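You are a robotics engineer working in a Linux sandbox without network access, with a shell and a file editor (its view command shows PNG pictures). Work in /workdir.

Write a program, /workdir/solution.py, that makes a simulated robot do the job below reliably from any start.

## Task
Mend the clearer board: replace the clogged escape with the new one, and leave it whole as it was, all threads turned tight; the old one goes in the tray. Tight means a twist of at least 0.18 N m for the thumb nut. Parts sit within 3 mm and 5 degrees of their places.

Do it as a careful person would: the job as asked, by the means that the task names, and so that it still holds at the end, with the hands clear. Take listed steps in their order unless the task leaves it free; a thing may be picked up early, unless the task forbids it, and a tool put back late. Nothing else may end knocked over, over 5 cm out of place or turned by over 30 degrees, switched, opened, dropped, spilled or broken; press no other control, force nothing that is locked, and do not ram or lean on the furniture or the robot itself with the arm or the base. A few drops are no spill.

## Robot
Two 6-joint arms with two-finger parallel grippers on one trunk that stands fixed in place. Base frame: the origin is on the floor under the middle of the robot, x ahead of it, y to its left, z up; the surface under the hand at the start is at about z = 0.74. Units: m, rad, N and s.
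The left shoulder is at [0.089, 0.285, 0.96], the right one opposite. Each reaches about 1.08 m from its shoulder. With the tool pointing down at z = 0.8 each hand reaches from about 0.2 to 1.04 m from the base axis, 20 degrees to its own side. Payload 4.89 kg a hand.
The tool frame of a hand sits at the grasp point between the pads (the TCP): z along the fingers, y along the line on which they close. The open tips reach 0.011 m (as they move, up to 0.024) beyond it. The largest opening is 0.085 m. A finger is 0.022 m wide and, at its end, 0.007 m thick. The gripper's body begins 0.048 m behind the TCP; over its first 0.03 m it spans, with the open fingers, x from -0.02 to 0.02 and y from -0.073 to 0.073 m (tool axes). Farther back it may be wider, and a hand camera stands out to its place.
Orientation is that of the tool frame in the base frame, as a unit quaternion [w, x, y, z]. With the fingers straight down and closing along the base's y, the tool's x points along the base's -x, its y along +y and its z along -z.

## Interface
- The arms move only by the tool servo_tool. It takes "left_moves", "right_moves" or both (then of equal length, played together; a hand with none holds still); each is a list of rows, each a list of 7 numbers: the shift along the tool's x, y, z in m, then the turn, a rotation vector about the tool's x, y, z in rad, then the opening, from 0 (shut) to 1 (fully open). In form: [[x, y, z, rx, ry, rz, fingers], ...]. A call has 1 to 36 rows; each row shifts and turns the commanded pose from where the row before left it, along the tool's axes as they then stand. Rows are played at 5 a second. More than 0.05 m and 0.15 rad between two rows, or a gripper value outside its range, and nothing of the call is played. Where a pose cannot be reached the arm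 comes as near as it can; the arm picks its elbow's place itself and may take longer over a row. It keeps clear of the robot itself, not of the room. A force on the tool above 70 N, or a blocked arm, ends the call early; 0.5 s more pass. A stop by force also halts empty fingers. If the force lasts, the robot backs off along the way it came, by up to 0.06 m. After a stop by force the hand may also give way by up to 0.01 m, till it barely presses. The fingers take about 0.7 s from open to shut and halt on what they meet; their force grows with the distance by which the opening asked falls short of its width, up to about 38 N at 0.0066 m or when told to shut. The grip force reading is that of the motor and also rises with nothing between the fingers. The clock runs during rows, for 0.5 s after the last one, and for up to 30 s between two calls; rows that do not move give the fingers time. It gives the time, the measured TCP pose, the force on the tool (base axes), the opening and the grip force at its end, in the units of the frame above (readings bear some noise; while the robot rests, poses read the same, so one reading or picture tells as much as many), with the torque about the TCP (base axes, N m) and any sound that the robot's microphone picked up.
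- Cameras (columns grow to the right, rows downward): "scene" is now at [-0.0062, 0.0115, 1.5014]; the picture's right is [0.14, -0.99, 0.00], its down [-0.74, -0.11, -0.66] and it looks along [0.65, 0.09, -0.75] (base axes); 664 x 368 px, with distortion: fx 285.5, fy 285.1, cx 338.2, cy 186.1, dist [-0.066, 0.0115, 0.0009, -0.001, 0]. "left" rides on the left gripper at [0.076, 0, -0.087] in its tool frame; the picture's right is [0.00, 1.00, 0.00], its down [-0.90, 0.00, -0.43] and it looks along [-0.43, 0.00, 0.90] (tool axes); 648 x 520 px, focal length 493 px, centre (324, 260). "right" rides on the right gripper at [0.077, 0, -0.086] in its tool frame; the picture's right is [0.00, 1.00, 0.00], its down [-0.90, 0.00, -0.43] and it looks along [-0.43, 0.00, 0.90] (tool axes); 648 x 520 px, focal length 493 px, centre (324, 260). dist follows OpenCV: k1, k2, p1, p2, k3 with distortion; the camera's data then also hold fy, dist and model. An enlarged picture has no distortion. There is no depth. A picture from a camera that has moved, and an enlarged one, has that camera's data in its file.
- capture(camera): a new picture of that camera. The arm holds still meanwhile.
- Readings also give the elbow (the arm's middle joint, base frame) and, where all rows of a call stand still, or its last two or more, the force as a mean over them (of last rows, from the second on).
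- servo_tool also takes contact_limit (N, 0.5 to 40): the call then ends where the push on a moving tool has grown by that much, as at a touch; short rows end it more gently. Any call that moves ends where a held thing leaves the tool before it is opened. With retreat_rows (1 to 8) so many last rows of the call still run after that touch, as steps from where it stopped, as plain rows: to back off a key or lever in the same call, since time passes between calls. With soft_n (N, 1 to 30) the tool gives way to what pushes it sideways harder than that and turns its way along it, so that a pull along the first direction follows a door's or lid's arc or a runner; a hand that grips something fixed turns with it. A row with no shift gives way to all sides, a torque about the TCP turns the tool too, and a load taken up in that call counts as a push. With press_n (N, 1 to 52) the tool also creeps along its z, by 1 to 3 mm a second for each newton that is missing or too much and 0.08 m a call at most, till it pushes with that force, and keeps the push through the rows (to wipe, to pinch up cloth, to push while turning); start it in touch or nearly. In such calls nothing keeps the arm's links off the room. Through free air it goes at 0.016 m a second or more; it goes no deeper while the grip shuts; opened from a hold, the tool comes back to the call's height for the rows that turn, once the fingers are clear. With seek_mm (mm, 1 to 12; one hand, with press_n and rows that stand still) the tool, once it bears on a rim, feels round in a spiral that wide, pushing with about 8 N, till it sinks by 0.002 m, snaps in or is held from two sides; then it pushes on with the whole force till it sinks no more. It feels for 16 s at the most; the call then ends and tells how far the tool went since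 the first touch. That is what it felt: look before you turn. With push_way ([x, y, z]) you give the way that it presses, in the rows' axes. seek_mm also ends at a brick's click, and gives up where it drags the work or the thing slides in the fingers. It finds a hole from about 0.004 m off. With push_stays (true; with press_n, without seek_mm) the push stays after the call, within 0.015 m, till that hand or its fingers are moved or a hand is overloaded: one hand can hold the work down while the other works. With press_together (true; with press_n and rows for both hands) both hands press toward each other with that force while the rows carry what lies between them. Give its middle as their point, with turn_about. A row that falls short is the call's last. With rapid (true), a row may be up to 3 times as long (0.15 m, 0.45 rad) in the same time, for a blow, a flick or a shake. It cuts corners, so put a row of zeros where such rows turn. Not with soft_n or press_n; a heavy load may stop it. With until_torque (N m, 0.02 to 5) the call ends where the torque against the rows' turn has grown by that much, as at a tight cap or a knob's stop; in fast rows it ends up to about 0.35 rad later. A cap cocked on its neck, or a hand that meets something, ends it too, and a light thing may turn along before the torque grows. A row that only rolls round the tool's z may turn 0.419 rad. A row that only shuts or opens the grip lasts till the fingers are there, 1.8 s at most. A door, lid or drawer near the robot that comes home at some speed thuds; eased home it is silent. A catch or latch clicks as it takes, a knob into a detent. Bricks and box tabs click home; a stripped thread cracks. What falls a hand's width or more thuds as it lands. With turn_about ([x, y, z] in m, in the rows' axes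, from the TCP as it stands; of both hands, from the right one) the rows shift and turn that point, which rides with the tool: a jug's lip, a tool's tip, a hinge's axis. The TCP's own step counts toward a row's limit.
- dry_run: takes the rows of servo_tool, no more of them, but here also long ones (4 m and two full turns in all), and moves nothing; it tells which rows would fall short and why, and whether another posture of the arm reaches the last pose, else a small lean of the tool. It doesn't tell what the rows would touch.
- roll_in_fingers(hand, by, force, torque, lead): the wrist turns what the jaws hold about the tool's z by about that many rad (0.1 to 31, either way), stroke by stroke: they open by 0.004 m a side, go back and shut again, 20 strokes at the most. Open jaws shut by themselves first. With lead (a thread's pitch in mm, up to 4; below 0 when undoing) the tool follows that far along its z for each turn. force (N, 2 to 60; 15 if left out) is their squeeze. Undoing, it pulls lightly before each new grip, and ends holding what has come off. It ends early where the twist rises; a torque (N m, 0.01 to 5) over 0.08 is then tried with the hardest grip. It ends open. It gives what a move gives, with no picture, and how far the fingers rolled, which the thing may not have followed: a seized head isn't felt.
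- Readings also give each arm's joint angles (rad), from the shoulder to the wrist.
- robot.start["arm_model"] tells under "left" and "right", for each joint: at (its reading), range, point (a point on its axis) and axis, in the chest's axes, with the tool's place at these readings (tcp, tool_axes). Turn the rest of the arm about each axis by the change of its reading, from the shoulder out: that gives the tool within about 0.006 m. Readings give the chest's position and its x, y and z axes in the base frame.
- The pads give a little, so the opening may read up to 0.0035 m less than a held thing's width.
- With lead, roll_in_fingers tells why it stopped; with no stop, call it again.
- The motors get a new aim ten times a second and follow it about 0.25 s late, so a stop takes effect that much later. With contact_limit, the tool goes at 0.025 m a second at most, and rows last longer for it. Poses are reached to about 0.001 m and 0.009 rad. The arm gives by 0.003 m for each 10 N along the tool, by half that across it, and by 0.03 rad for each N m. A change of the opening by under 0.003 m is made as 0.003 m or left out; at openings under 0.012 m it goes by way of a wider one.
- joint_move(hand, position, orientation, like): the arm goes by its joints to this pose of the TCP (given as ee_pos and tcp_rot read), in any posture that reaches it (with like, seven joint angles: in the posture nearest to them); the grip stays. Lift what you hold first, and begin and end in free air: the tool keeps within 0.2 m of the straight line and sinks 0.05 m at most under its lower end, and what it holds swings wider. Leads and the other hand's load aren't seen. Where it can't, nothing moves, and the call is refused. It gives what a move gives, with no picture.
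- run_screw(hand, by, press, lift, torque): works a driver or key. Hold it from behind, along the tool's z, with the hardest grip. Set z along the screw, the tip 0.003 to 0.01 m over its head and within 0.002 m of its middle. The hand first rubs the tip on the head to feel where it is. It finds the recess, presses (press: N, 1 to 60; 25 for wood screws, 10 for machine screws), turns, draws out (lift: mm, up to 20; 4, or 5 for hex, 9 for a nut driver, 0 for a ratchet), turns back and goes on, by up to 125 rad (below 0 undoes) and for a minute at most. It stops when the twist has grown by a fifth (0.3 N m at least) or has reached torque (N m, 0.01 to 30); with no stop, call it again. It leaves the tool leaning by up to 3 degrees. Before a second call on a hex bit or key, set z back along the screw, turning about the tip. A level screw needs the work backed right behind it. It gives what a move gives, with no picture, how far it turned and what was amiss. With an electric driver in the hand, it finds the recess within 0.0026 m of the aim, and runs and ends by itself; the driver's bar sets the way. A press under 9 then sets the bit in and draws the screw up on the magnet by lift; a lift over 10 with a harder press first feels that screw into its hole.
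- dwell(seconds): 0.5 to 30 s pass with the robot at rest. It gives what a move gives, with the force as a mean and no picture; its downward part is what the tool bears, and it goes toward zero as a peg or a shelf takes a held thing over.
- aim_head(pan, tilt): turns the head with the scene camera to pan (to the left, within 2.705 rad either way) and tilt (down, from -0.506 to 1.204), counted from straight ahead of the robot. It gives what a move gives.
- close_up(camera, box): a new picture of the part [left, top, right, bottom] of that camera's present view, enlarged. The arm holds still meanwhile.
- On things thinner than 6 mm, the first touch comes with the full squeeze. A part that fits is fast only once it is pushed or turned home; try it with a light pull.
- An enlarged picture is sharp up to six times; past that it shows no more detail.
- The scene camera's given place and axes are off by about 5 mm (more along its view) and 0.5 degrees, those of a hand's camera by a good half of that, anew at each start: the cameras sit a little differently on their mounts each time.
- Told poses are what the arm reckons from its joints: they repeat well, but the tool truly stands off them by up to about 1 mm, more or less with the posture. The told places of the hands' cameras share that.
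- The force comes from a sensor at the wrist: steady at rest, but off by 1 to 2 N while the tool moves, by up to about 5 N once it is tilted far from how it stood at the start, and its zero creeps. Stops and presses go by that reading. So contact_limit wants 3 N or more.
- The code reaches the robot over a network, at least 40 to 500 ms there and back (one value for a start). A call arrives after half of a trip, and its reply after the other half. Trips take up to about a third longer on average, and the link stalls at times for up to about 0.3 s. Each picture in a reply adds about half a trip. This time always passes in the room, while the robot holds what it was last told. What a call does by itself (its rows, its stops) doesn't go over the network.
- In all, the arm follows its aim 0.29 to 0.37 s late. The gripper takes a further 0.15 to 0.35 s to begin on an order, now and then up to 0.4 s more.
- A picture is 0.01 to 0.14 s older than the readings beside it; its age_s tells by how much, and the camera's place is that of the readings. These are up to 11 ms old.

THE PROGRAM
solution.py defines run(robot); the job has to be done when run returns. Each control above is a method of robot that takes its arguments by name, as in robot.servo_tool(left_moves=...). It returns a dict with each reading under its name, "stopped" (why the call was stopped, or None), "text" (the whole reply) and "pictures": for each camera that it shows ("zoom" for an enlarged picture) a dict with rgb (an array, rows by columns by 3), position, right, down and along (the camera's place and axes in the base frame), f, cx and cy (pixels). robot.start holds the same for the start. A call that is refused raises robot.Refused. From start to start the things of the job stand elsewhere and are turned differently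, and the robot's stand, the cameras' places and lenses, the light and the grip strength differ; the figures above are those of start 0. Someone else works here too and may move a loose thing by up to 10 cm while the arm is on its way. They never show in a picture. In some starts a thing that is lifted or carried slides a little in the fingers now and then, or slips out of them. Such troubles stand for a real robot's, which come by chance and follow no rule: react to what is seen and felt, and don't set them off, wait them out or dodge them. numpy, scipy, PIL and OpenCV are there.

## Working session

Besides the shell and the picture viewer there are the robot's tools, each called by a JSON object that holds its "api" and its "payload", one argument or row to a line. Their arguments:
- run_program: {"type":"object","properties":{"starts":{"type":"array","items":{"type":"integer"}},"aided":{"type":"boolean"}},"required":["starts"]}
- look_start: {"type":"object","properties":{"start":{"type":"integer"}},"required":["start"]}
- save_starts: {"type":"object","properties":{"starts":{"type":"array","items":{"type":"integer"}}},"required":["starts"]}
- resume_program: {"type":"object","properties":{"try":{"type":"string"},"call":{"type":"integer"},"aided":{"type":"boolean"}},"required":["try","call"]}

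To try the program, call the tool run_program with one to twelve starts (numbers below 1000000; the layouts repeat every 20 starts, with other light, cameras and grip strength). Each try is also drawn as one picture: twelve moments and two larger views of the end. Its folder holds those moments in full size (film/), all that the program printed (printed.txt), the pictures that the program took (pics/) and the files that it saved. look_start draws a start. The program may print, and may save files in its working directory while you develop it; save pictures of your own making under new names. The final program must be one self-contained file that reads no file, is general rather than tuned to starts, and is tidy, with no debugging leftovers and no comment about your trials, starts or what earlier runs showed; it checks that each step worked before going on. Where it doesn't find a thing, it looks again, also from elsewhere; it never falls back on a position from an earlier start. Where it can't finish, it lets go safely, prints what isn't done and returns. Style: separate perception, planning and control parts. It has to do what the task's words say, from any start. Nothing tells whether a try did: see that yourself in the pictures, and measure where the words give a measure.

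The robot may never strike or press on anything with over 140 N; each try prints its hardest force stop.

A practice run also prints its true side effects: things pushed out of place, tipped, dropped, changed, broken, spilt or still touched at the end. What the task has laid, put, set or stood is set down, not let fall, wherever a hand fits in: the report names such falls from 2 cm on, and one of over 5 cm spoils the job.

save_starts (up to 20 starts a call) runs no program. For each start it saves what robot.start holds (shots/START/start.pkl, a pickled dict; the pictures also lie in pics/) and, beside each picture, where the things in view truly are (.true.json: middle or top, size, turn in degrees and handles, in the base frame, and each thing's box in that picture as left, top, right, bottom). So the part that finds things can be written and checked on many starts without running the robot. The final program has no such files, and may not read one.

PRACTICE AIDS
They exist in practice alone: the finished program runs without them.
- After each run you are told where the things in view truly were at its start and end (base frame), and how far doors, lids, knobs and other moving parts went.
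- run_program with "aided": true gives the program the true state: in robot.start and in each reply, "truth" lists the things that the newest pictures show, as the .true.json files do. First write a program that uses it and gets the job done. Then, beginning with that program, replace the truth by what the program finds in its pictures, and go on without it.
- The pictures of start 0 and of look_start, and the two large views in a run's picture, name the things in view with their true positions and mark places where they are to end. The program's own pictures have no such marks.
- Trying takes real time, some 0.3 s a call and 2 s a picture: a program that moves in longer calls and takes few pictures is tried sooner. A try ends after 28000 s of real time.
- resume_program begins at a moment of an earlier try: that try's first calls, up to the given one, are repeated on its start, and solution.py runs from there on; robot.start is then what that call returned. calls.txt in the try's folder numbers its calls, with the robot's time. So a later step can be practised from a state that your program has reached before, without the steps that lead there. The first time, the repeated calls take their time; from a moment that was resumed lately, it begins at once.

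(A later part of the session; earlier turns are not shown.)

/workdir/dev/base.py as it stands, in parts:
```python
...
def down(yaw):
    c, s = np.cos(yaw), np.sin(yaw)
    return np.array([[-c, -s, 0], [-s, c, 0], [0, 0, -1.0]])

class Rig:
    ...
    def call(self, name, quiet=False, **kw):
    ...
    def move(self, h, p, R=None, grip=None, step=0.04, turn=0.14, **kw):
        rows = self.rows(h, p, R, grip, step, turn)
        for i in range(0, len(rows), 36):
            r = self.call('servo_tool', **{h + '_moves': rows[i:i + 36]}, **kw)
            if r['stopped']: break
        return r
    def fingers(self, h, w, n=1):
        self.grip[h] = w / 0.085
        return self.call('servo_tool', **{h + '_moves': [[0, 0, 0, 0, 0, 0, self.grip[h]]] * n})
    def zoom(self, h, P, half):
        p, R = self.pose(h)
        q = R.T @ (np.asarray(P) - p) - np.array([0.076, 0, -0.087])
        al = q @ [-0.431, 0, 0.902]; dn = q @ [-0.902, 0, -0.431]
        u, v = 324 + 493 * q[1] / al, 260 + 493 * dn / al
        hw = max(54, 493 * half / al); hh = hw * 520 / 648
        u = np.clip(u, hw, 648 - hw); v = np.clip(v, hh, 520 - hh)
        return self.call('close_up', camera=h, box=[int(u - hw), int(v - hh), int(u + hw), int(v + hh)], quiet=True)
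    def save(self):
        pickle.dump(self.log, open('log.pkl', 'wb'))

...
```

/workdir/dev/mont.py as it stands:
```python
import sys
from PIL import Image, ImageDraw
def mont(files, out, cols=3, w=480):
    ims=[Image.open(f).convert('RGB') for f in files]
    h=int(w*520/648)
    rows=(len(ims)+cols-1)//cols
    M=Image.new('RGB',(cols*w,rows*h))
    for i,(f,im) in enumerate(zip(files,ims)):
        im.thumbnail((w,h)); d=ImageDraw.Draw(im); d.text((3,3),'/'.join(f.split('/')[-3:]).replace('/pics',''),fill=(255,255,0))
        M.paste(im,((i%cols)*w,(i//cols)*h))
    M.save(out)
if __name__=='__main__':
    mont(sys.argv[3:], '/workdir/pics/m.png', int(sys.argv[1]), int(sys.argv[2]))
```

```bash
cd /workdir/dev; cat > e3.py <<'EOF'
def run(robot):
    g = Rig(robot)
    h = 'left'
    g.grip[h] = 0.022 / 0.085
    yaw = np.radians(16)
    c = np.array([0.672, 0.137, 0.0])
    ex = np.array([np.cos(yaw), np.sin(yaw), 0]); ey = np.array([-np.sin(yaw), np.cos(yaw), 0]); ez = np.array([0, 0, 1.0])
    def at(x, y, z): return c + x * ex + y * ey + z * ez
    def roll(a, lead, w, **kw):
        n = int(np.ceil(abs(a) / 0.41))
        g.grip[h] = w / 0.085
        return g.call('servo_tool', left_moves=[[0, 0, lead * a / n / 2 / np.pi, 0, 0, a / n, w / 0.085]] * n, **kw)
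    g.move(h, at(0, 0.05, 0.85), None, step=0.02)
    g.move(h, at(0, 0.05, 0.85), down(yaw))
    g.call('capture', camera=h)
    g.zoom(h, at(0, 0.05, 0.78), 0.02)
    g.zoom(h, at(0, 0.05, 0.835), 0.02)
    g.move(h, at(0, 0.14, 0.85), down(yaw))
    g.move(h, at(0, 0.14, 0.79), down(yaw))
    g.move(h, at(0, 0.14, 0.77), down(yaw), contact_limit=3, step=0.002)
    g.fingers(h, 0.04)
    g.move(h, at(0, 0.14, 0.84), down(yaw))
    g.call('capture', camera=h)
    g.move(h, at(0, -0.05, 0.84), down(yaw))
    g.move(h, at(0, -0.05, 0.799), down(yaw))
    tot = 0
    for k in range(11):
        j = g.last['left_joint angles'][-1]
        roll(2.8 + j, 0, 0.036)
        g.fingers(h, 0.019)
        if k == 0:
            for i in range(4):
                roll(-0.05, 0.001, 0.019)
            roll(-5.4, 0.001, 0.019)
        else:
            roll(-5.6, 0.001, 0.019)
        tot += 5.6
        if tot > 38:
            r = g.call('servo_tool', left_moves=[[0, 0, -0.001, 0, 0, 0, g.grip[h]]] * 3 + [[0, 0, 0, 0, 0, 0, g.grip[h]]] * 2)
            print('pull', tot, r.get('left_mean force'))
            if r['left_mean force'][2] > -2.5:
                print('free'); break
            g.call('servo_tool', left_moves=[[0, 0, 0.003, 0, 0, 0, g.grip[h]]])
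        g.fingers(h, 0.036)
    g.move(h, at(0, -0.05, 0.85), None, step=0.02)
    g.move(h, at(0, -0.14, 0.85), down(yaw))
    g.move(h, at(0, -0.14, 0.79), down(yaw))
    g.move(h, at(0, -0.14, 0.77), down(yaw), contact_limit=3, step=0.002)
    g.fingers(h, 0.04)
    g.move(h, at(0, -0.14, 0.84), down(yaw))
    g.move(h, at(0, 0, 0.84), down(yaw))
    g.call('capture', camera=h)
    g.zoom(h, at(0, 0.05, 0.775), 0.015)
    g.zoom(h, at(0, 0.0, 0.775), 0.035)
    g.move(h, at(0, 0, 0.799), down(yaw), grip=0.3)
    g.fingers(h, 0.0)
    g.call('capture', camera=h)
    g.move(h, at(0, 0, 0.83), down(yaw), step=0.004, contact_limit=10)
    g.move(h, at(0, 0, 0.88), down(yaw))
    g.call('capture', camera=h)
    g.zoom(h, at(0, 0.05, 0.853), 0.015)
    g.save()
EOF
cat base.py e3.py > ../solution.py
```

```text
(no output)
```

{"api": "resume_program", "payload": {
  "try": "004_start0",
  "call": 50,
  "aided": true
}}

```text
start 0: the program ran to its end; ended at 299 s after 62 calls; force stops 0; side effects: cb cover is still touched; picture: runs/005_start0/film.png
truly, at the start (base frame, m): clearer board middle [0.672, 0.137, 0.761], turned -74.0 degrees; new escape middle [0.768, 0.486, 0.748], turned 28.0 degrees; perforated cover middle [0.672, 0.137, 0.778], turned -74.0 degrees; thumb nut middle [0.659, 0.185, 0.78], turned -74.0 degrees; thumb nut middle [0.685, 0.089, 0.78], turned -74.0 degrees; clogged escape middle [0.672, 0.137, 0.762], turned -74.0 degrees; tray top [0.83, -0.271, 0.744], turned -110.0 degrees; tray middle [0.83, -0.271, 0.756], turned -110.0 degrees
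truly, at the end (base frame, m): clearer board middle [0.672, 0.137, 0.761], turned -73.0 degrees; new escape middle [0.768, 0.486, 0.748], turned 28.0 degrees; perforated cover middle [0.672, 0.137, 0.86], turned -74.0 degrees; thumb nut middle [0.631, 0.271, 0.762], turned -138.0 degrees; thumb nut middle [0.711, 0.002, 0.762], turned -117.0 degrees; clogged escape middle [0.672, 0.138, 0.762], turned -74.0 degrees; tray top [0.83, -0.271, 0.744], turned -110.0 degrees; leaflet middle [0.996, 0.142, 0.873], turned -91.0 degrees; tray middle [0.83, -0.271, 0.756], turned -110.0 degrees
3] T [0.03, -0.01, 0.01] w 0.026 37.3 j7 -2.798 stop:  []
40 servo_tool t 261.9 left [0.6857, 0.0895, 0.8067] yaw 2.507 F [-0.4, 1.7, -2.4] T [0.06, 0.01, -0.01] w 0.026 37.1 j7 2.801 stop:  []
41 servo_tool t 263.5 left [0.6866, 0.0891, 0.8072] yaw 2.507 F [0.1, -0.5, -0.5] T [0.08, 0.02, 0.03] w 0.0356 0.0 j7 2.801 stop:  []
42 servo_tool t 267.3 left [0.6864, 0.0894, 0.8073] yaw -3.096 F [0.6, -0.2, -0.5] T [0.04, 0.08, 0.01] w 0.036 0.1 j7 -2.8 stop:  []
43 servo_tool t 269.1 left [0.6864, 0.089, 0.8075] yaw -3.094 F [0.3, -0.4, -0.3] T [0.02, 0.03, 0.03] w 0.0256 29.6 j7 -2.798 stop:  []
44 servo_tool t 273.0 left [0.6864, 0.09, 0.8082] yaw 2.503 F [-0.3, -0.4, -0.2] T [0.08, 0.01, 0.02] w 0.0252 28.9 j7 2.798 stop:  []
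45 servo_tool t 274.9 left [0.6862, 0.0898, 0.8111] yaw 2.501 F [0.0, 0.0, -1.3] T [0.01, 0.01, 0.0] w 0.0252 29.2 j7 2.796 stop:  []
pull 39.2 [0.08, -0.01, -1.18]
free
46 servo_tool t 276.3 left [0.686, 0.0889, 0.8508] yaw 2.501 F [0.4, -0.2, -1.5] T [0.05, 0.05, 0.01] w 0.0252 29.2 j7 2.798 stop:  []
47 servo_tool t 280.5 left [0.7107, 0.0026, 0.8498] yaw 0.287 F [0.3, 0.0, -0.6] T [0.02, 0.05, 0.01] w 0.0252 29.2 j7 0.681 stop:  []
48 servo_tool t 281.9 left [0.7108, 0.0017, 0.7903] yaw 0.279 F [0.1, 0.3, -0.8] T [-0.02, 0.0, 0.03] w 0.0252 29.5 j7 0.675 stop:  []
49 servo_tool t 283.9 left [0.7109, 0.0021, 0.7845] yaw 0.279 F [0.0, -0.2, 0.4] T [-0.01, -0.06, 0.02] w 0.0252 29.3 j7 0.675 stop: stopped in row 6 (left hand): the force on the tool changed by as much as was asked; the commanded pose now li []
50 servo_tool t 285.5 left [0.7109, 0.0021, 0.7845] yaw 0.279 F [-0.1, -0.1, -0.2] T [0.03, -0.02, 0.01] w 0.0404 0.1 j7 0.675 stop:  []
51 servo_tool t 286.9 left [0.7106, 0.0029, 0.8399] yaw 0.279 F [0.4, 0.0, -0.8] T [0.01, 0.05, 0.02] w 0.0404 0.0 j7 0.674 stop:  []
52 servo_tool t 288.6 left [0.6724, 0.1374, 0.84] yaw 0.277 F [0.0, 0.0, -0.3] T [0.04, -0.02, 0.02] w 0.0404 0.2 j7 0.51 stop:  []
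56 servo_tool t 291.6 left [0.6714, 0.1371, 0.7988] yaw 0.277 F [-0.2, 0.0, 0.8] T [0.01, -0.04, 0.01] w 0.0252 0.1 j7 0.511 stop:  []
57 servo_tool t 293.4 left [0.6714, 0.1371, 0.7989] yaw 0.277 F [-0.2, -0.1, 0.4] T [-0.02, -0.07, 0.02] w 0.012 37.9 j7 0.511 stop:  []
59 servo_tool t 296.4 left [0.6727, 0.1373, 0.8306] yaw 0.277 F [-0.2, 0.0, -1.0] T [0.01, -0.02, 0.01] w 0.012 37.8 j7 0.511 stop:  []
60 servo_tool t 297.8 left [0.6722, 0.1366, 0.8804] yaw 0.287 F [0.0, 0.1, -1.0] T [0.0, 0.01, 0.0] w 0.012 37.8 j7 0.522 stop:  []
```

```bash
cd /workdir; d=$(ls -d runs/* | tail -1); cut -c1-220 $d/printed.txt | head -60;  python3 dev/mont.py 3 540 $(ls $d/pics/*.png)
```

```text
1 servo_tool t 173.1 left [0.6582, 0.1848, 0.8502] yaw 2.524 F [-0.1, -0.1, -0.7] T [0.02, -0.04, 0.0] w 0.026 18.0 j7 2.69 stop:  []
2 servo_tool t 177.4 left [0.6582, 0.1846, 0.8498] yaw 0.285 F [0.1, -0.2, -1.0] T [0.04, -0.01, 0.01] w 0.026 18.5 j7 0.45 stop:  []
6 servo_tool t 180.6 left [0.6332, 0.2719, 0.8501] yaw 0.277 F [-0.4, 0.4, -0.2] T [-0.04, -0.07, -0.01] w 0.026 17.9 j7 0.304 stop:  []
7 servo_tool t 182.0 left [0.6338, 0.2716, 0.7898] yaw 0.277 F [0.2, -0.1, -0.7] T [0.03, 0.01, 0.02] w 0.026 17.8 j7 0.3 stop:  []
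8 servo_tool t 184.0 left [0.6341, 0.2716, 0.7829] yaw 0.277 F [-0.7, -0.4, -0.1] T [0.06, -0.09, 0.02] w 0.026 18.3 j7 0.3 stop: stopped in row 6 (left hand): the force on the tool changed by as much as was asked; the c
9 servo_tool t 185.6 left [0.6341, 0.2716, 0.7829] yaw 0.277 F [-0.2, -0.6, -0.4] T [0.1, -0.05, 0.03] w 0.04 0.0 j7 0.3 stop:  []
10 servo_tool t 187.0 left [0.6329, 0.2707, 0.8399] yaw 0.277 F [0.3, 0.2, -0.7] T [0.0, 0.05, 0.0] w 0.04 0.0 j7 0.305 stop:  []
12 servo_tool t 189.5 left [0.6862, 0.0886, 0.8398] yaw 0.287 F [0.4, 0.4, -1.0] T [-0.06, 0.05, 0.02] w 0.04 0.1 j7 0.583 stop:  []
13 servo_tool t 190.9 left [0.686, 0.0892, 0.7991] yaw 0.277 F [0.1, -0.1, -0.8] T [0.0, 0.01, 0.0] w 0.04 0.1 j7 0.572 stop:  []
14 servo_tool t 193.6 left [0.6861, 0.0891, 0.7986] yaw -3.098 F [0.4, -0.1, -0.1] T [0.02, 0.06, 0.01] w 0.036 0.1 j7 -2.803 stop:  []
15 servo_tool t 195.2 left [0.6862, 0.0891, 0.7988] yaw -3.096 F [-0.7, -0.2, 0.9] T [0.04, 0.09, 0.02] w 0.0252 29.4 j7 -2.801 stop:  []
16 servo_tool t 196.4 left [0.6862, 0.0891, 0.7988] yaw -3.058 F [-0.1, 0.2, -1.0] T [-0.07, -0.19, -0.19] w 0.0252 29.3 j7 -2.765 stop:  []
17 servo_tool t 197.6 left [0.6862, 0.0891, 0.7988] yaw -3.006 F [-0.4, 0.8, 0.3] T [-0.08, -0.03, -0.16] w 0.0252 29.5 j7 -2.712 stop:  []
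18 servo_tool t 198.7 left [0.6862, 0.0892, 0.7988] yaw -2.951 F [1.0, 0.1, -0.4] T [0.07, 0.01, -0.1] w 0.0252 29.4 j7 -2.658 stop:  []
19 servo_tool t 199.9 left [0.6862, 0.0892, 0.7988] yaw -2.897 F [-1.7, 0.9, 1.0] T [-0.06, -0.09, -0.1] w 0.0252 29.9 j7 -2.604 stop:  []
20 servo_tool t 204.6 left [0.6857, 0.089, 0.7996] yaw 2.501 F [1.0, -0.2, -3.3] T [0.1, 0.07, -0.01] w 0.0252 29.1 j7 2.796 stop:  []
21 servo_tool t 207.0 left [0.6862, 0.0889, 0.8003] yaw 2.501 F [0.0, 0.5, -0.6] T [-0.07, 0.0, 0.01] w 0.0364 0.0 j7 2.796 stop:  []
22 servo_tool t 210.8 left [0.686, 0.0893, 0.7999] yaw -3.096 F [-0.1, 0.0, -0.4] T [0.0, -0.03, 0.02] w 0.0364 0.0 j7 -2.801 stop:  []
23 servo_tool t 213.2 left [0.6861, 0.0898, 0.8003] yaw -3.092 F [-0.7, 2.9, 0.2] T [0.06, 0.02, 0.01] w 0.026 37.4 j7 -2.798 stop:  []
24 servo_tool t 217.0 left [0.6861, 0.0886, 0.8013] yaw 2.513 F [-1.8, -1.9, 0.0] T [0.06, -0.04, -0.01] w 0.026 36.7 j7 2.81 stop:  []
25 servo_tool t 218.6 left [0.6861, 0.0897, 0.8015] yaw 2.507 F [0.2, -0.1, -0.3] T [0.02, 0.01, 0.03] w 0.0356 0.0 j7 2.801 stop:  []
26 servo_tool t 222.3 left [0.686, 0.0894, 0.8014] yaw -3.092 F [0.4, -0.2, -0.7] T [0.05, 0.05, 0.02] w 0.0356 0.1 j7 -2.8 stop:  []
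27 servo_tool t 224.6 left [0.6859, 0.0889, 0.8013] yaw -3.092 F [0.1, -0.1, -0.9] T [-0.02, 0.0, 0.0] w 0.026 29.3 j7 -2.796 stop:  []
28 servo_tool t 228.3 left [0.6863, 0.089, 0.8024] yaw 2.509 F [-1.3, -0.6, -3.5] T [0.03, -0.04, 0.0] w 0.026 29.8 j7 2.803 stop:  []
29 servo_tool t 229.9 left [0.6866, 0.0889, 0.8034] yaw 2.509 F [-0.3, 0.2, -1.2] T [-0.01, -0.04, 0.01] w 0.036 0.1 j7 2.803 stop:  []
30 servo_tool t 233.7 left [0.6862, 0.089, 0.8027] yaw -3.098 F [0.1, -0.1, -0.8] T [0.01, 0.0, 0.0] w 0.036 0.1 j7 -2.803 stop:  []
31 servo_tool t 236.1 left [0.6862, 0.0887, 0.803] yaw -3.096 F [0.4, -2.7, -0.5] T [-0.03, -0.06, 0.02] w 0.0252 29.3 j7 -2.801 stop:  []
32 servo_tool t 239.9 left [0.6857, 0.0887, 0.8039] yaw 2.505 F [0.0, -1.8, -3.3] T [0.05, 0.03, -0.03] w 0.0252 29.5 j7 2.8 stop:  []
33 servo_tool t 241.4 left [0.686, 0.0888, 0.8044] yaw 2.505 F [0.6, -0.4, -0.8] T [0.07, 0.1, 0.0] w 0.0364 0.1 j7 2.8 stop:  []
34 servo_tool t 245.2 left [0.6859, 0.0889, 0.8043] yaw -3.096 F [-0.1, -0.7, -0.3] T [0.1, -0.02, 0.03] w 0.0364 0.1 j7 -2.8 stop:  []
35 servo_tool t 246.8 left [0.6859, 0.0887, 0.8045] yaw -3.094 F [0.4, -3.4, -0.4] T [0.06, 0.0, 0.04] w 0.0256 32.9 j7 -2.8 stop:  []
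36 servo_tool t 250.6 left [0.6859, 0.0887, 0.8056] yaw 2.505 F [-2.6, -0.5, -0.3] T [0.0, 0.01, -0.02] w 0.0256 32.8 j7 2.8 stop:  []
37 servo_tool t 252.1 left [0.6859, 0.0887, 0.8055] yaw 2.507 F [0.3, -0.1, -0.8] T [0.04, 0.04, 0.01] w 0.0356 0.1 j7 2.801 stop:  []
38 servo_tool t 255.9 left [0.6861, 0.0892, 0.8057] yaw -3.096 F [0.2, -0.3, -0.5] T [0.04, 0.02, 0.01] w 0.0356 0.1 j7 -2.801 stop:  []
39 servo_tool t 258.2 left [0.6861, 0.0888, 0.806] yaw -3.094 F [-0.1, -0.4, -0.3] T [0.03, -0.01, 0.01] w 0.026 37.3 j7 -2.798 stop:  []
40 servo_tool t 261.9 left [0.6857, 0.0895, 0.8067] yaw 2.507 F [-0.4, 1.7, -2.4] T [0.06, 0.01, -0.01] w 0.026 37.1 j7 2.801 stop:  []
41 servo_tool t 263.5 left [0.6866, 0.0891, 0.8072] yaw 2.507 F [0.1, -0.5, -0.5] T [0.08, 0.02, 0.03] w 0.0356 0.0 j7 2.801 stop:  []
42 servo_tool t 267.3 left [0.6864, 0.0894, 0.8073] yaw -3.096 F [0.6, -0.2, -0.5] T [0.04, 0.08, 0.01] w 0.036 0.1 j7 -2.8 stop:  []
43 servo_tool t 269.1 left [0.6864, 0.089, 0.8075] yaw -3.094 F [0.3, -0.4, -0.3] T [0.02, 0.03, 0.03] w 0.0256 29.6 j7 -2.798 stop:  []
44 servo_tool t 273.0 left [0.6864, 0.09, 0.8082] yaw 2.503 F [-0.3, -0.4, -0.2] T [0.08, 0.01, 0.02] w 0.0252 28.9 j7 2.798 stop:  []
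45 servo_tool t 274.9 left [0.6862, 0.0898, 0.8111] yaw 2.501 F [0.0, 0.0, -1.3] T [0.01, 0.01, 0.0] w 0.0252 29.2 j7 2.796 stop:  []
pull 39.2 [0.08, -0.01, -1.18]
free
46 servo_tool t 276.3 left [0.686, 0.0889, 0.8508] yaw 2.501 F [0.4, -0.2, -1.5] T [0.05, 0.05, 0.01] w 0.0252 29.2 j7 2.798 stop:  []
47 servo_tool t 280.5 left [0.7107, 0.0026, 0.8498] yaw 0.287 F [0.3, 0.0, -0.6] T [0.02, 0.05, 0.01] w 0.0252 29.2 j7 0.681 stop:  []
48 servo_tool t 281.9 left [0.7108, 0.0017, 0.7903] yaw 0.279 F [0.1, 0.3, -0.8] T [-0.02, 0.0, 0.03] w 0.0252 29.5 j7 0.675 stop:  []
49 servo_tool t 283.9 left [0.7109, 0.0021, 0.7845] yaw 0.279 F [0.0, -0.2, 0.4] T [-0.01, -0.06, 0.02] w 0.0252 29.3 j7 0.675 stop: stopped in row 6 (left hand): the force on the tool changed by as much as was asked; th
50 servo_tool t 285.5 left [0.7109, 0.0021, 0.7845] yaw 0.279 F [-0.1, -0.1, -0.2] T [0.03, -0.02, 0.01] w 0.0404 0.1 j7 0.675 stop:  []
51 servo_tool t 286.9 left [0.7106, 0.0029, 0.8399] yaw 0.279 F [0.4, 0.0, -0.8] T [0.01, 0.05, 0.02] w 0.0404 0.0 j7 0.674 stop:  []
52 servo_tool t 288.6 left [0.6724, 0.1374, 0.84] yaw 0.277 F [0.0, 0.0, -0.3] T [0.04, -0.02, 0.02] w 0.0404 0.2 j7 0.51 stop:  []
56 servo_tool t 291.6 left [0.6714, 0.1371, 0.7988] yaw 0.277 F [-0.2, 0.0, 0.8] T [0.01, -0.04, 0.01] w 0.0252 0.1 j7 0.511 stop:  []
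57 servo_tool t 293.4 left [0.6714, 0.1371, 0.7989] yaw 0.277 F [-0.2, -0.1, 0.4] T [-0.02, -0.07, 0.02] w 0.012 37.9 j7 0.511 stop:  []
59 servo_tool t 296.4 left [0.6727, 0.1373, 0.8306] yaw 0.277 F [-0.2, 0.0, -1.0] T [0.01, -0.02, 0.01] w 0.012 37.8 j7 0.511 stop:  []
60 servo_tool t 297.8 left [0.6722, 0.1366, 0.8804] yaw 0.287 F [0.0, 0.1, -1.0] T [0.0, 0.01, 0.0] w 0.012 37.8 j7 0.522 stop:  []
```

View /workdir/pics/m.png

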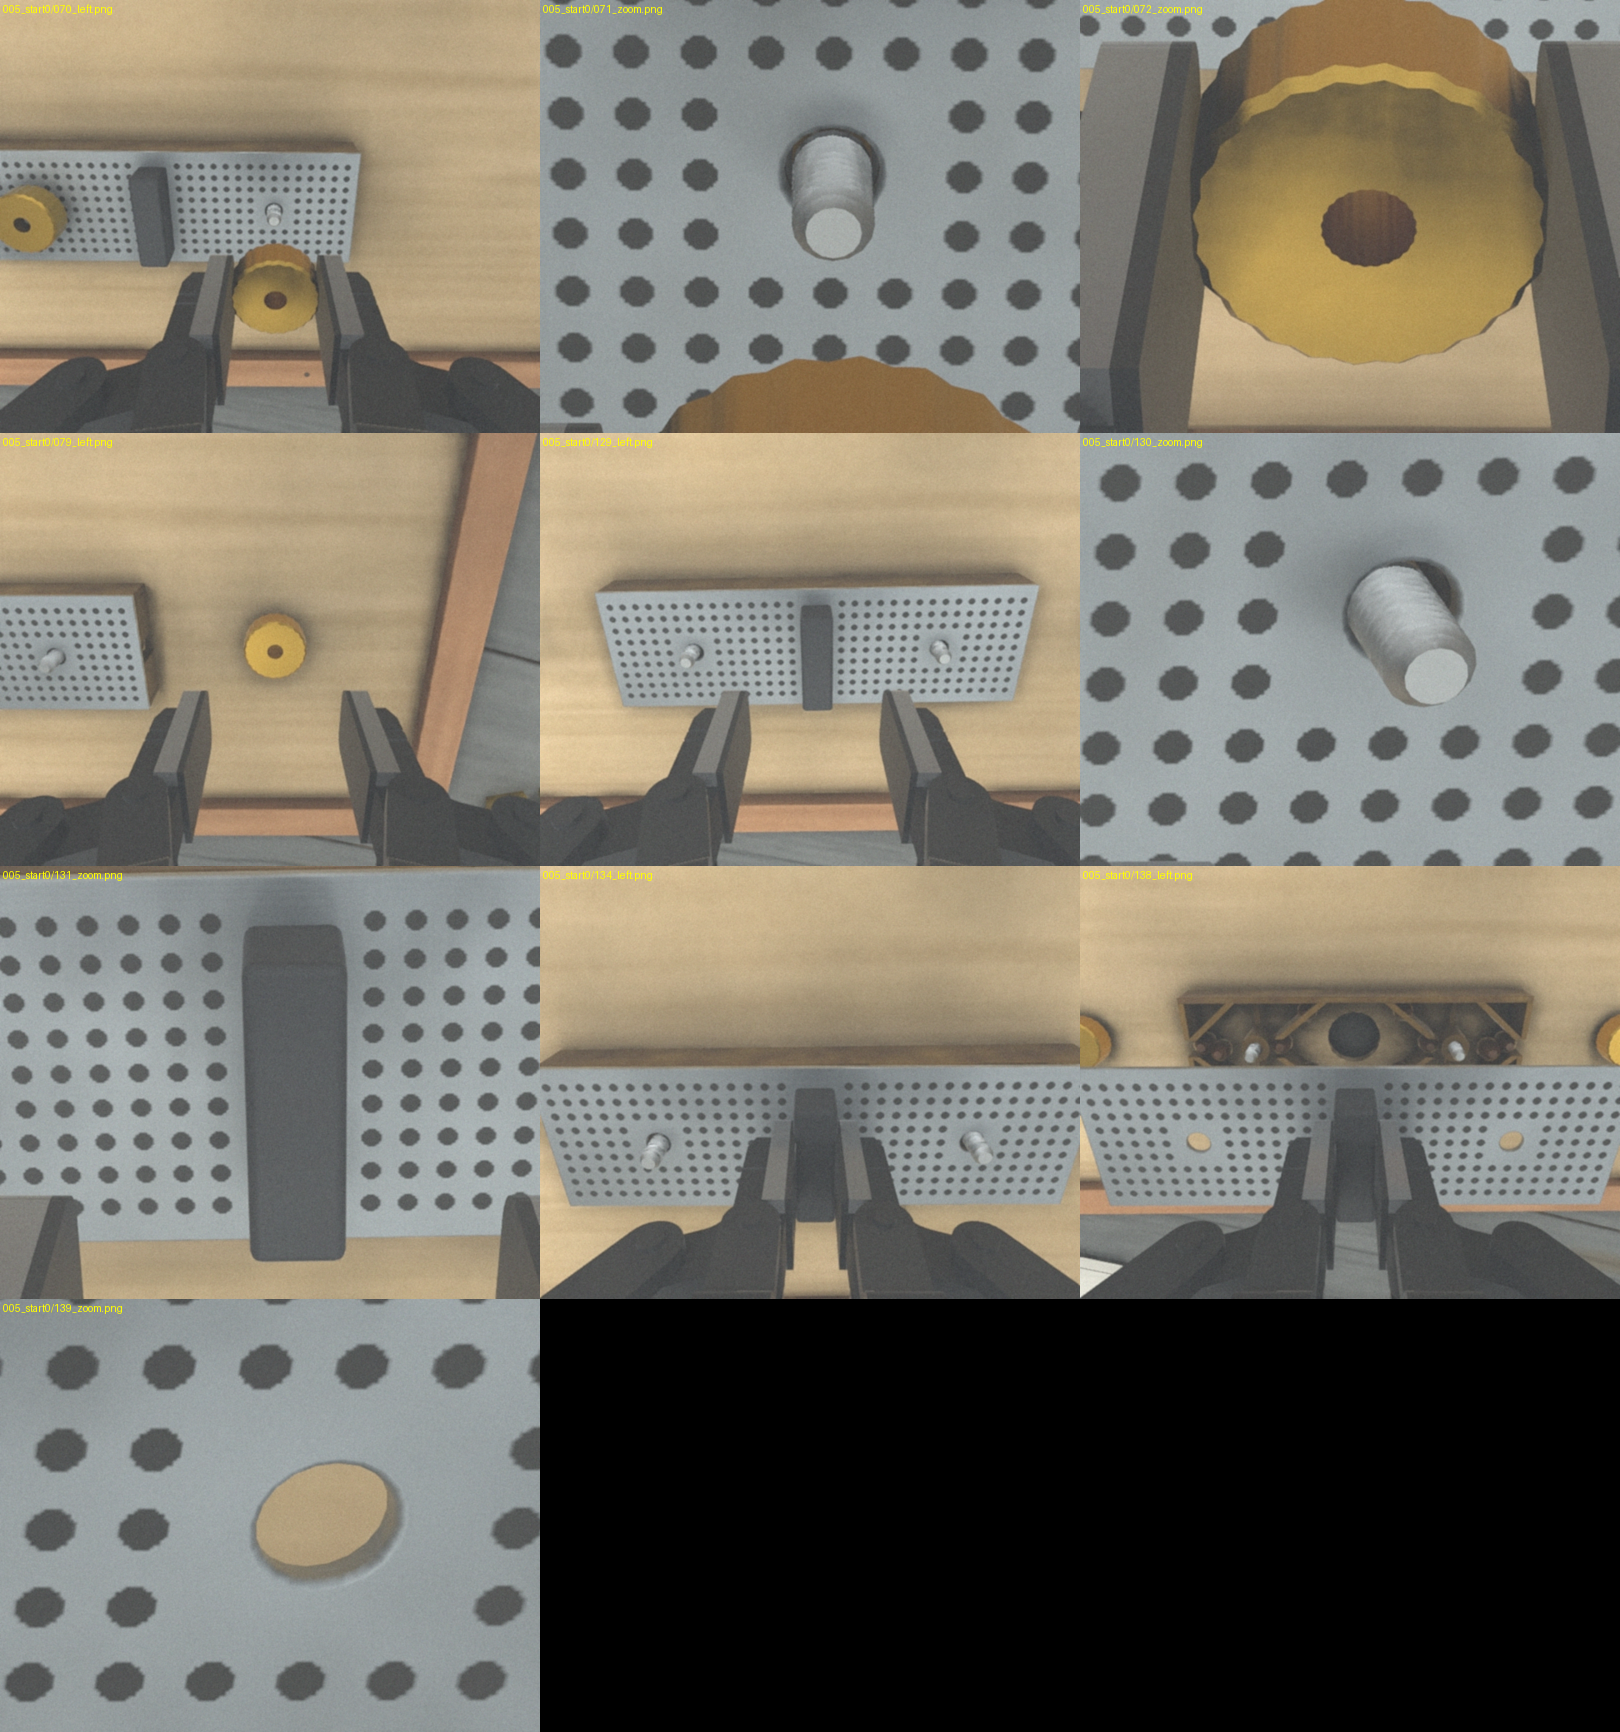

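```bash
cd /workdir/dev; tail -4 ../runs/005_start0/calls.txt; cat > e4.py <<'EOF'
def run(robot):
    g = Rig(robot)
    h = 'left'
    g.grip[h] = 0
    yaw = np.radians(16.6)
    c = np.array([0.672, 0.1373, 0.0])
    ex = np.array([np.cos(yaw), np.sin(yaw), 0]); ey = np.array([-np.sin(yaw), np.cos(yaw), 0]); ez = np.array([0, 0, 1.0])
    def at(x, y, z): return c + x * ex + y * ey + z * ez
    def cap(h): g.call('capture', camera=h)
    g.move(h, at(-0.062, 0.11, 0.83), down(yaw))
    g.move(h, at(-0.062, 0.11, 0.79), down(yaw))
    g.move(h, at(-0.062, 0.11, 0.775), down(yaw), contact_limit=3, step=0.002)
    g.fingers(h, 0.03)
    g.move(h, at(-0.062, 0.11, 0.86), down(yaw), grip=1)
    cap(h)
    n = np.array([0.768, 0.486, 0]); ny = np.radians(28)
    g.move(h, n + [0, 0, 0.86], down(ny + np.pi / 2)); cap(h)
    g.move(h, n + [0, 0, 0.86], down(ny - np.pi / 2)); cap(h)
    g.move(h, n + [0, 0, 0.83], down(ny)); cap(h)
    e = np.array([np.cos(ny), np.sin(ny), 0])
    g.move(h, n + e * 0.076 + [0, 0, 0.83], down(ny)); cap(h)
    g.move(h, [0.55, 0.55, 0.95], down(0))
    h = 'right'
    g.move(h, at(0, 0, 0.95), down(yaw)); cap(h)
    g.move(h, at(0, 0, 0.84), down(yaw)); cap(h)
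    g.zoom(h, at(0, 0.05, 0.775), 0.015)
    g.move(h, at(0, 0, 0.84), down(yaw + np.pi / 2), grip=0.8); cap(h)
    g.move(h, at(0, 0, 0.777), down(yaw + np.pi / 2)); cap(h)
    g.fingers(h, 0.047)
    g.move(h, at(0, 0, 0.815), None, step=0.004, contact_limit=15); cap(h)
    t = np.array([0.83, -0.271, 0]); ty = np.radians(-20)
    g.move(h, at(0, -0.3, 0.815), None)
    g.move(h, t + [0, 0, 0.815], down(ty)); cap(h)
    g.move(h, t + [0, 0, 0.78], down(ty))
    g.move(h, t + [0, 0, 0.76], down(ty), contact_limit=3, step=0.002); cap(h)
    g.fingers(h, 0.062)
    g.move(h, t + [0, 0, 0.93], down(ty)); g.fingers(h, 0.085); cap(h)
    g.move(h, [0.55, -0.55, 0.95], down(0))
    g.call('capture', camera='scene')
    h = 'left'
    g.move(h, at(0, 0, 0.95), down(yaw)); cap(h)
    g.move(h, at(0, 0, 0.84), down(yaw)); cap(h)
    g.zoom(h, at(0, 0.05, 0.775), 0.015)
    g.move(h, at(0, 0, 0.84), down(yaw - np.pi / 2)); cap(h)
    g.zoom(h, at(0, 0.05, 0.775), 0.015)
    g.zoom(h, at(0, -0.05, 0.775), 0.015)
    g.move(h, n + [0, 0, 0.84], down(ny), grip=0.8)
    g.move(h, n + [0, 0, 0.763], down(ny)); cap(h)
    g.fingers(h, 0.047); cap(h)
    g.move(h, n + [0, 0, 0.815], down(ny))
    g.move(h, at(0, 0.0, 0.815), down(yaw - np.pi / 2)); cap(h)
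    g.zoom(h, at(0, 0.05, 0.805), 0.015)
    g.save()
EOF
cat base.py e4.py > ../solution.py
```

```text
109 296.4 s servo_tool
110 297.8 s servo_tool
111 298.1 s capture
112 298.6 s close_up
```

{"api": "resume_program", "payload": {
  "try": "005_start0",
  "call": 110,
  "aided": true
}}

```text
start 0: the program ran to its end; ended at 393 s after 57 calls; force stops 0; side effects: cb new is still touched; picture: runs/006_start0/film.png
truly, at the start (base frame, m): clearer board middle [0.672, 0.137, 0.761], turned -74.0 degrees; new escape middle [0.768, 0.486, 0.748], turned 28.0 degrees; perforated cover middle [0.672, 0.137, 0.778], turned -74.0 degrees; thumb nut middle [0.659, 0.185, 0.78], turned -74.0 degrees; thumb nut middle [0.685, 0.089, 0.78], turned -74.0 degrees; clogged escape middle [0.672, 0.137, 0.762], turned -74.0 degrees; tray top [0.83, -0.271, 0.744], turned -110.0 degrees; tray middle [0.83, -0.271, 0.756], turned -110.0 degrees
truly, at the end (base frame, m): clearer board middle [0.672, 0.137, 0.761], turned -73.0 degrees; new escape middle [0.673, 0.137, 0.797], turned -73.0 degrees; perforated cover middle [0.582, 0.225, 0.762], turned -74.0 degrees; thumb nut middle [0.631, 0.271, 0.762], turned -138.0 degrees; thumb nut middle [0.711, 0.002, 0.762], turned -117.0 degrees; clogged escape middle [0.83, -0.271, 0.752], turned 160.0 degrees; tray top [0.83, -0.271, 0.744], turned -110.0 degrees; leaflet middle [0.996, 0.142, 0.873], turned -91.0 degrees; separator middle [0.725, -0.761, 0.792], turned 0.0 degrees; separator middle [0.725, -0.796, 0.792], turned 0.0 degrees; separator middle [0.725, -0.829, 0.792], turned 0.0 degrees; comb section middle [0.569, -0.942, 0.794], turned -92.0 degrees; comb section middle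 [0.651, -0.942, 0.794], turned -87.0 degrees; tray middle [0.83, -0.271, 0.756], turned -110.0 degrees
.4, 0.0, -0.4] T [0.01, -0.07, 0.03] w 0.052 21.9 j7 -1.283 stop:  []
26 servo_tool t 345.0 right [0.6722, 0.1374, 0.815] yaw 1.860 F [-0.6, 0.2, -1.3] T [-0.07, -0.11, -0.01] w 0.052 21.9 j7 -1.285 stop:  []
28 servo_tool t 348.1 right [0.7579, -0.15, 0.8138] yaw 1.860 F [-0.2, 0.4, -0.7] T [-0.09, -0.02, 0.0] w 0.052 21.9 j7 -1.67 stop:  []
29 servo_tool t 352.3 right [0.8296, -0.2709, 0.8148] yaw -0.348 F [-0.4, 0.6, -1.0] T [-0.11, -0.06, 0.01] w 0.052 21.9 j7 0.367 stop:  []
31 servo_tool t 354.0 right [0.8305, -0.2706, 0.7802] yaw -0.348 F [-0.3, 0.3, -0.3] T [-0.05, -0.08, 0.03] w 0.052 21.8 j7 0.367 stop:  []
32 servo_tool t 356.7 right [0.8301, -0.2717, 0.7674] yaw -0.348 F [0.1, 0.2, 0.4] T [-0.02, 0.03, 0.0] w 0.052 21.5 j7 0.367 stop: stopped in row 9 (right hand): the force on the tool changed by as much as was asked; the commanded pose now l []
34 servo_tool t 358.8 right [0.8301, -0.2717, 0.7675] yaw -0.348 F [-0.2, 0.2, 0.0] T [-0.05, -0.04, 0.01] w 0.062 0.0 j7 0.367 stop:  []
35 servo_tool t 360.8 right [0.8302, -0.271, 0.9298] yaw -0.354 F [0.1, -0.2, -0.1] T [-0.01, -0.02, -0.01] w 0.062 0.1 j7 0.374 stop:  []
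36 servo_tool t 362.4 right [0.83, -0.2709, 0.9299] yaw -0.354 F [-0.7, -0.4, -0.6] T [0.04, -0.13, -0.01] w 0.0853 0.1 j7 0.374 stop:  []
38 servo_tool t 365.9 right [0.5504, -0.5501, 0.951] yaw -0.000 F [-0.1, 0.2, -1.1] T [-0.03, -0.02, 0.01] w 0.0853 0.1 j7 -0.529 stop:  []
40 servo_tool t 370.4 left [0.6714, 0.1383, 0.95] yaw 0.287 F [0.4, -0.7, 0.0] T [0.11, 0.05, 0.0] w 0.0853 0.0 j7 0.52 stop:  []
42 servo_tool t 372.5 left [0.6723, 0.1371, 0.8399] yaw 0.287 F [0.0, 0.0, 0.1] T [0.04, 0.0, 0.01] w 0.0853 0.0 j7 0.52 stop:  []
45 servo_tool t 377.8 left [0.6725, 0.1364, 0.8401] yaw -1.273 F [0.7, -0.1, -0.5] T [0.03, 0.1, 0.02] w 0.0853 0.1 j7 -1.042 stop:  []
49 servo_tool t 382.9 left [0.7686, 0.4855, 0.8407] yaw 0.489 F [0.1, -0.3, -0.7] T [0.05, -0.01, 0.02] w 0.068 0.1 j7 0.206 stop:  []
50 servo_tool t 384.3 left [0.7686, 0.4858, 0.7629] yaw 0.485 F [0.1, -0.2, -0.5] T [0.04, -0.01, 0.02] w 0.068 0.1 j7 0.202 stop:  []
52 servo_tool t 386.4 left [0.7686, 0.4861, 0.7628] yaw 0.485 F [0.1, -0.1, -0.2] T [0.05, -0.03, 0.03] w 0.052 22.2 j7 0.202 stop:  []
54 servo_tool t 388.3 left [0.7674, 0.4861, 0.8152] yaw 0.485 F [0.5, 0.1, -1.4] T [0.02, 0.07, 0.0] w 0.052 22.0 j7 0.202 stop:  []
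55 servo_tool t 391.9 left [0.6734, 0.1363, 0.8119] yaw -1.277 F [0.4, -0.1, -1.2] T [0.02, 0.06, 0.01] w 0.052 22.4 j7 -1.044 stop:  []
```

```bash
cd /workdir; d=$(ls -d runs/* | tail -1); cut -c1-180 $d/printed.txt | head -22;  python3 dev/mont.py 4 480 $(ls $d/pics/*.png)
```

```text
1 servo_tool t 299.6 left [0.5806, 0.2255, 0.8287] yaw 0.287 F [0.1, -0.3, -1.1] T [0.08, 0.01, 0.02] w 0.012 37.6 j7 0.4 stop:  []
2 servo_tool t 300.7 left [0.5819, 0.2251, 0.7905] yaw 0.287 F [0.2, -0.1, -0.7] T [0.04, 0.02, 0.02] w 0.012 38.1 j7 0.4 stop:  []
3 servo_tool t 302.8 left [0.5818, 0.2251, 0.783] yaw 0.287 F [0.0, 0.4, 0.0] T [-0.11, 0.0, 0.0] w 0.012 37.6 j7 0.4 stop: stopped in row 6 (left hand): the force on the tool chan
4 servo_tool t 304.4 left [0.5818, 0.2251, 0.783] yaw 0.287 F [0.5, 0.1, 0.2] T [-0.01, 0.06, 0.01] w 0.03 0.0 j7 0.401 stop:  []
5 servo_tool t 306.5 left [0.5804, 0.2242, 0.8602] yaw 0.295 F [0.7, -0.2, -1.1] T [0.04, 0.1, 0.01] w 0.0853 0.0 j7 0.41 stop:  []
7 servo_tool t 310.6 left [0.7679, 0.4868, 0.8615] yaw 2.062 F [0.2, -0.4, -0.6] T [0.07, 0.04, 0.03] w 0.0853 0.1 j7 1.778 stop:  []
9 servo_tool t 314.1 left [0.7677, 0.4874, 0.86] yaw -2.941 F [0.1, -0.2, -0.2] T [0.05, 0.01, 0.02] w 0.0853 0.0 j7 3.058 stop:  ['left hand out of reach, approached as far as the
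11 servo_tool t 319.8 left [0.7682, 0.4865, 0.8308] yaw 0.493 F [0.3, -0.3, 0.0] T [0.06, 0.03, 0.04] w 0.0853 0.0 j7 0.209 stop:  []
13 servo_tool t 321.6 left [0.8354, 0.5213, 0.8311] yaw 0.487 F [0.3, -0.5, -0.1] T [0.07, 0.03, 0.01] w 0.0853 0.1 j7 0.185 stop:  []
15 servo_tool t 325.6 left [0.5503, 0.5496, 0.949] yaw 0.002 F [0.8, -0.5, -0.2] T [0.1, 0.1, 0.01] w 0.0853 0.0 j7 -0.527 stop:  []
16 servo_tool t 330.1 right [0.6718, 0.1368, 0.9508] yaw 0.289 F [-0.7, 0.5, -0.5] T [-0.1, -0.14, 0.01] w 0.0853 0.1 j7 0.286 stop:  []
18 servo_tool t 333.0 right [0.6716, 0.1373, 0.8399] yaw 0.289 F [-0.3, 0.4, -0.2] T [-0.06, -0.05, 0.01] w 0.0853 0.0 j7 0.286 stop:  []
21 servo_tool t 337.4 right [0.6715, 0.1372, 0.8399] yaw 1.862 F [-0.4, 0.6, -0.5] T [-0.08, -0.08, 0.0] w 0.0684 0.0 j7 -1.285 stop:  []
23 servo_tool t 339.3 right [0.6721, 0.1374, 0.7768] yaw 1.860 F [-0.5, -0.1, -0.4] T [-0.01, -0.08, 0.04] w 0.0684 0.1 j7 -1.285 stop:  []
25 servo_tool t 342.1 right [0.672, 0.1373, 0.777] yaw 1.860 F [-0.4, 0.0, -0.4] T [0.01, -0.07, 0.03] w 0.052 21.9 j7 -1.283 stop:  []
26 servo_tool t 345.0 right [0.6722, 0.1374, 0.815] yaw 1.860 F [-0.6, 0.2, -1.3] T [-0.07, -0.11, -0.01] w 0.052 21.9 j7 -1.285 stop:  []
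28 servo_tool t 348.1 right [0.7579, -0.15, 0.8138] yaw 1.860 F [-0.2, 0.4, -0.7] T [-0.09, -0.02, 0.0] w 0.052 21.9 j7 -1.67 stop:  []
29 servo_tool t 352.3 right [0.8296, -0.2709, 0.8148] yaw -0.348 F [-0.4, 0.6, -1.0] T [-0.11, -0.06, 0.01] w 0.052 21.9 j7 0.367 stop:  []
31 servo_tool t 354.0 right [0.8305, -0.2706, 0.7802] yaw -0.348 F [-0.3, 0.3, -0.3] T [-0.05, -0.08, 0.03] w 0.052 21.8 j7 0.367 stop:  []
32 servo_tool t 356.7 right [0.8301, -0.2717, 0.7674] yaw -0.348 F [0.1, 0.2, 0.4] T [-0.02, 0.03, 0.0] w 0.052 21.5 j7 0.367 stop: stopped in row 9 (right hand): the force on the 
34 servo_tool t 358.8 right [0.8301, -0.2717, 0.7675] yaw -0.348 F [-0.2, 0.2, 0.0] T [-0.05, -0.04, 0.01] w 0.062 0.0 j7 0.367 stop:  []
35 servo_tool t 360.8 right [0.8302, -0.271, 0.9298] yaw -0.354 F [0.1, -0.2, -0.1] T [-0.01, -0.02, -0.01] w 0.062 0.1 j7 0.374 stop:  []
```

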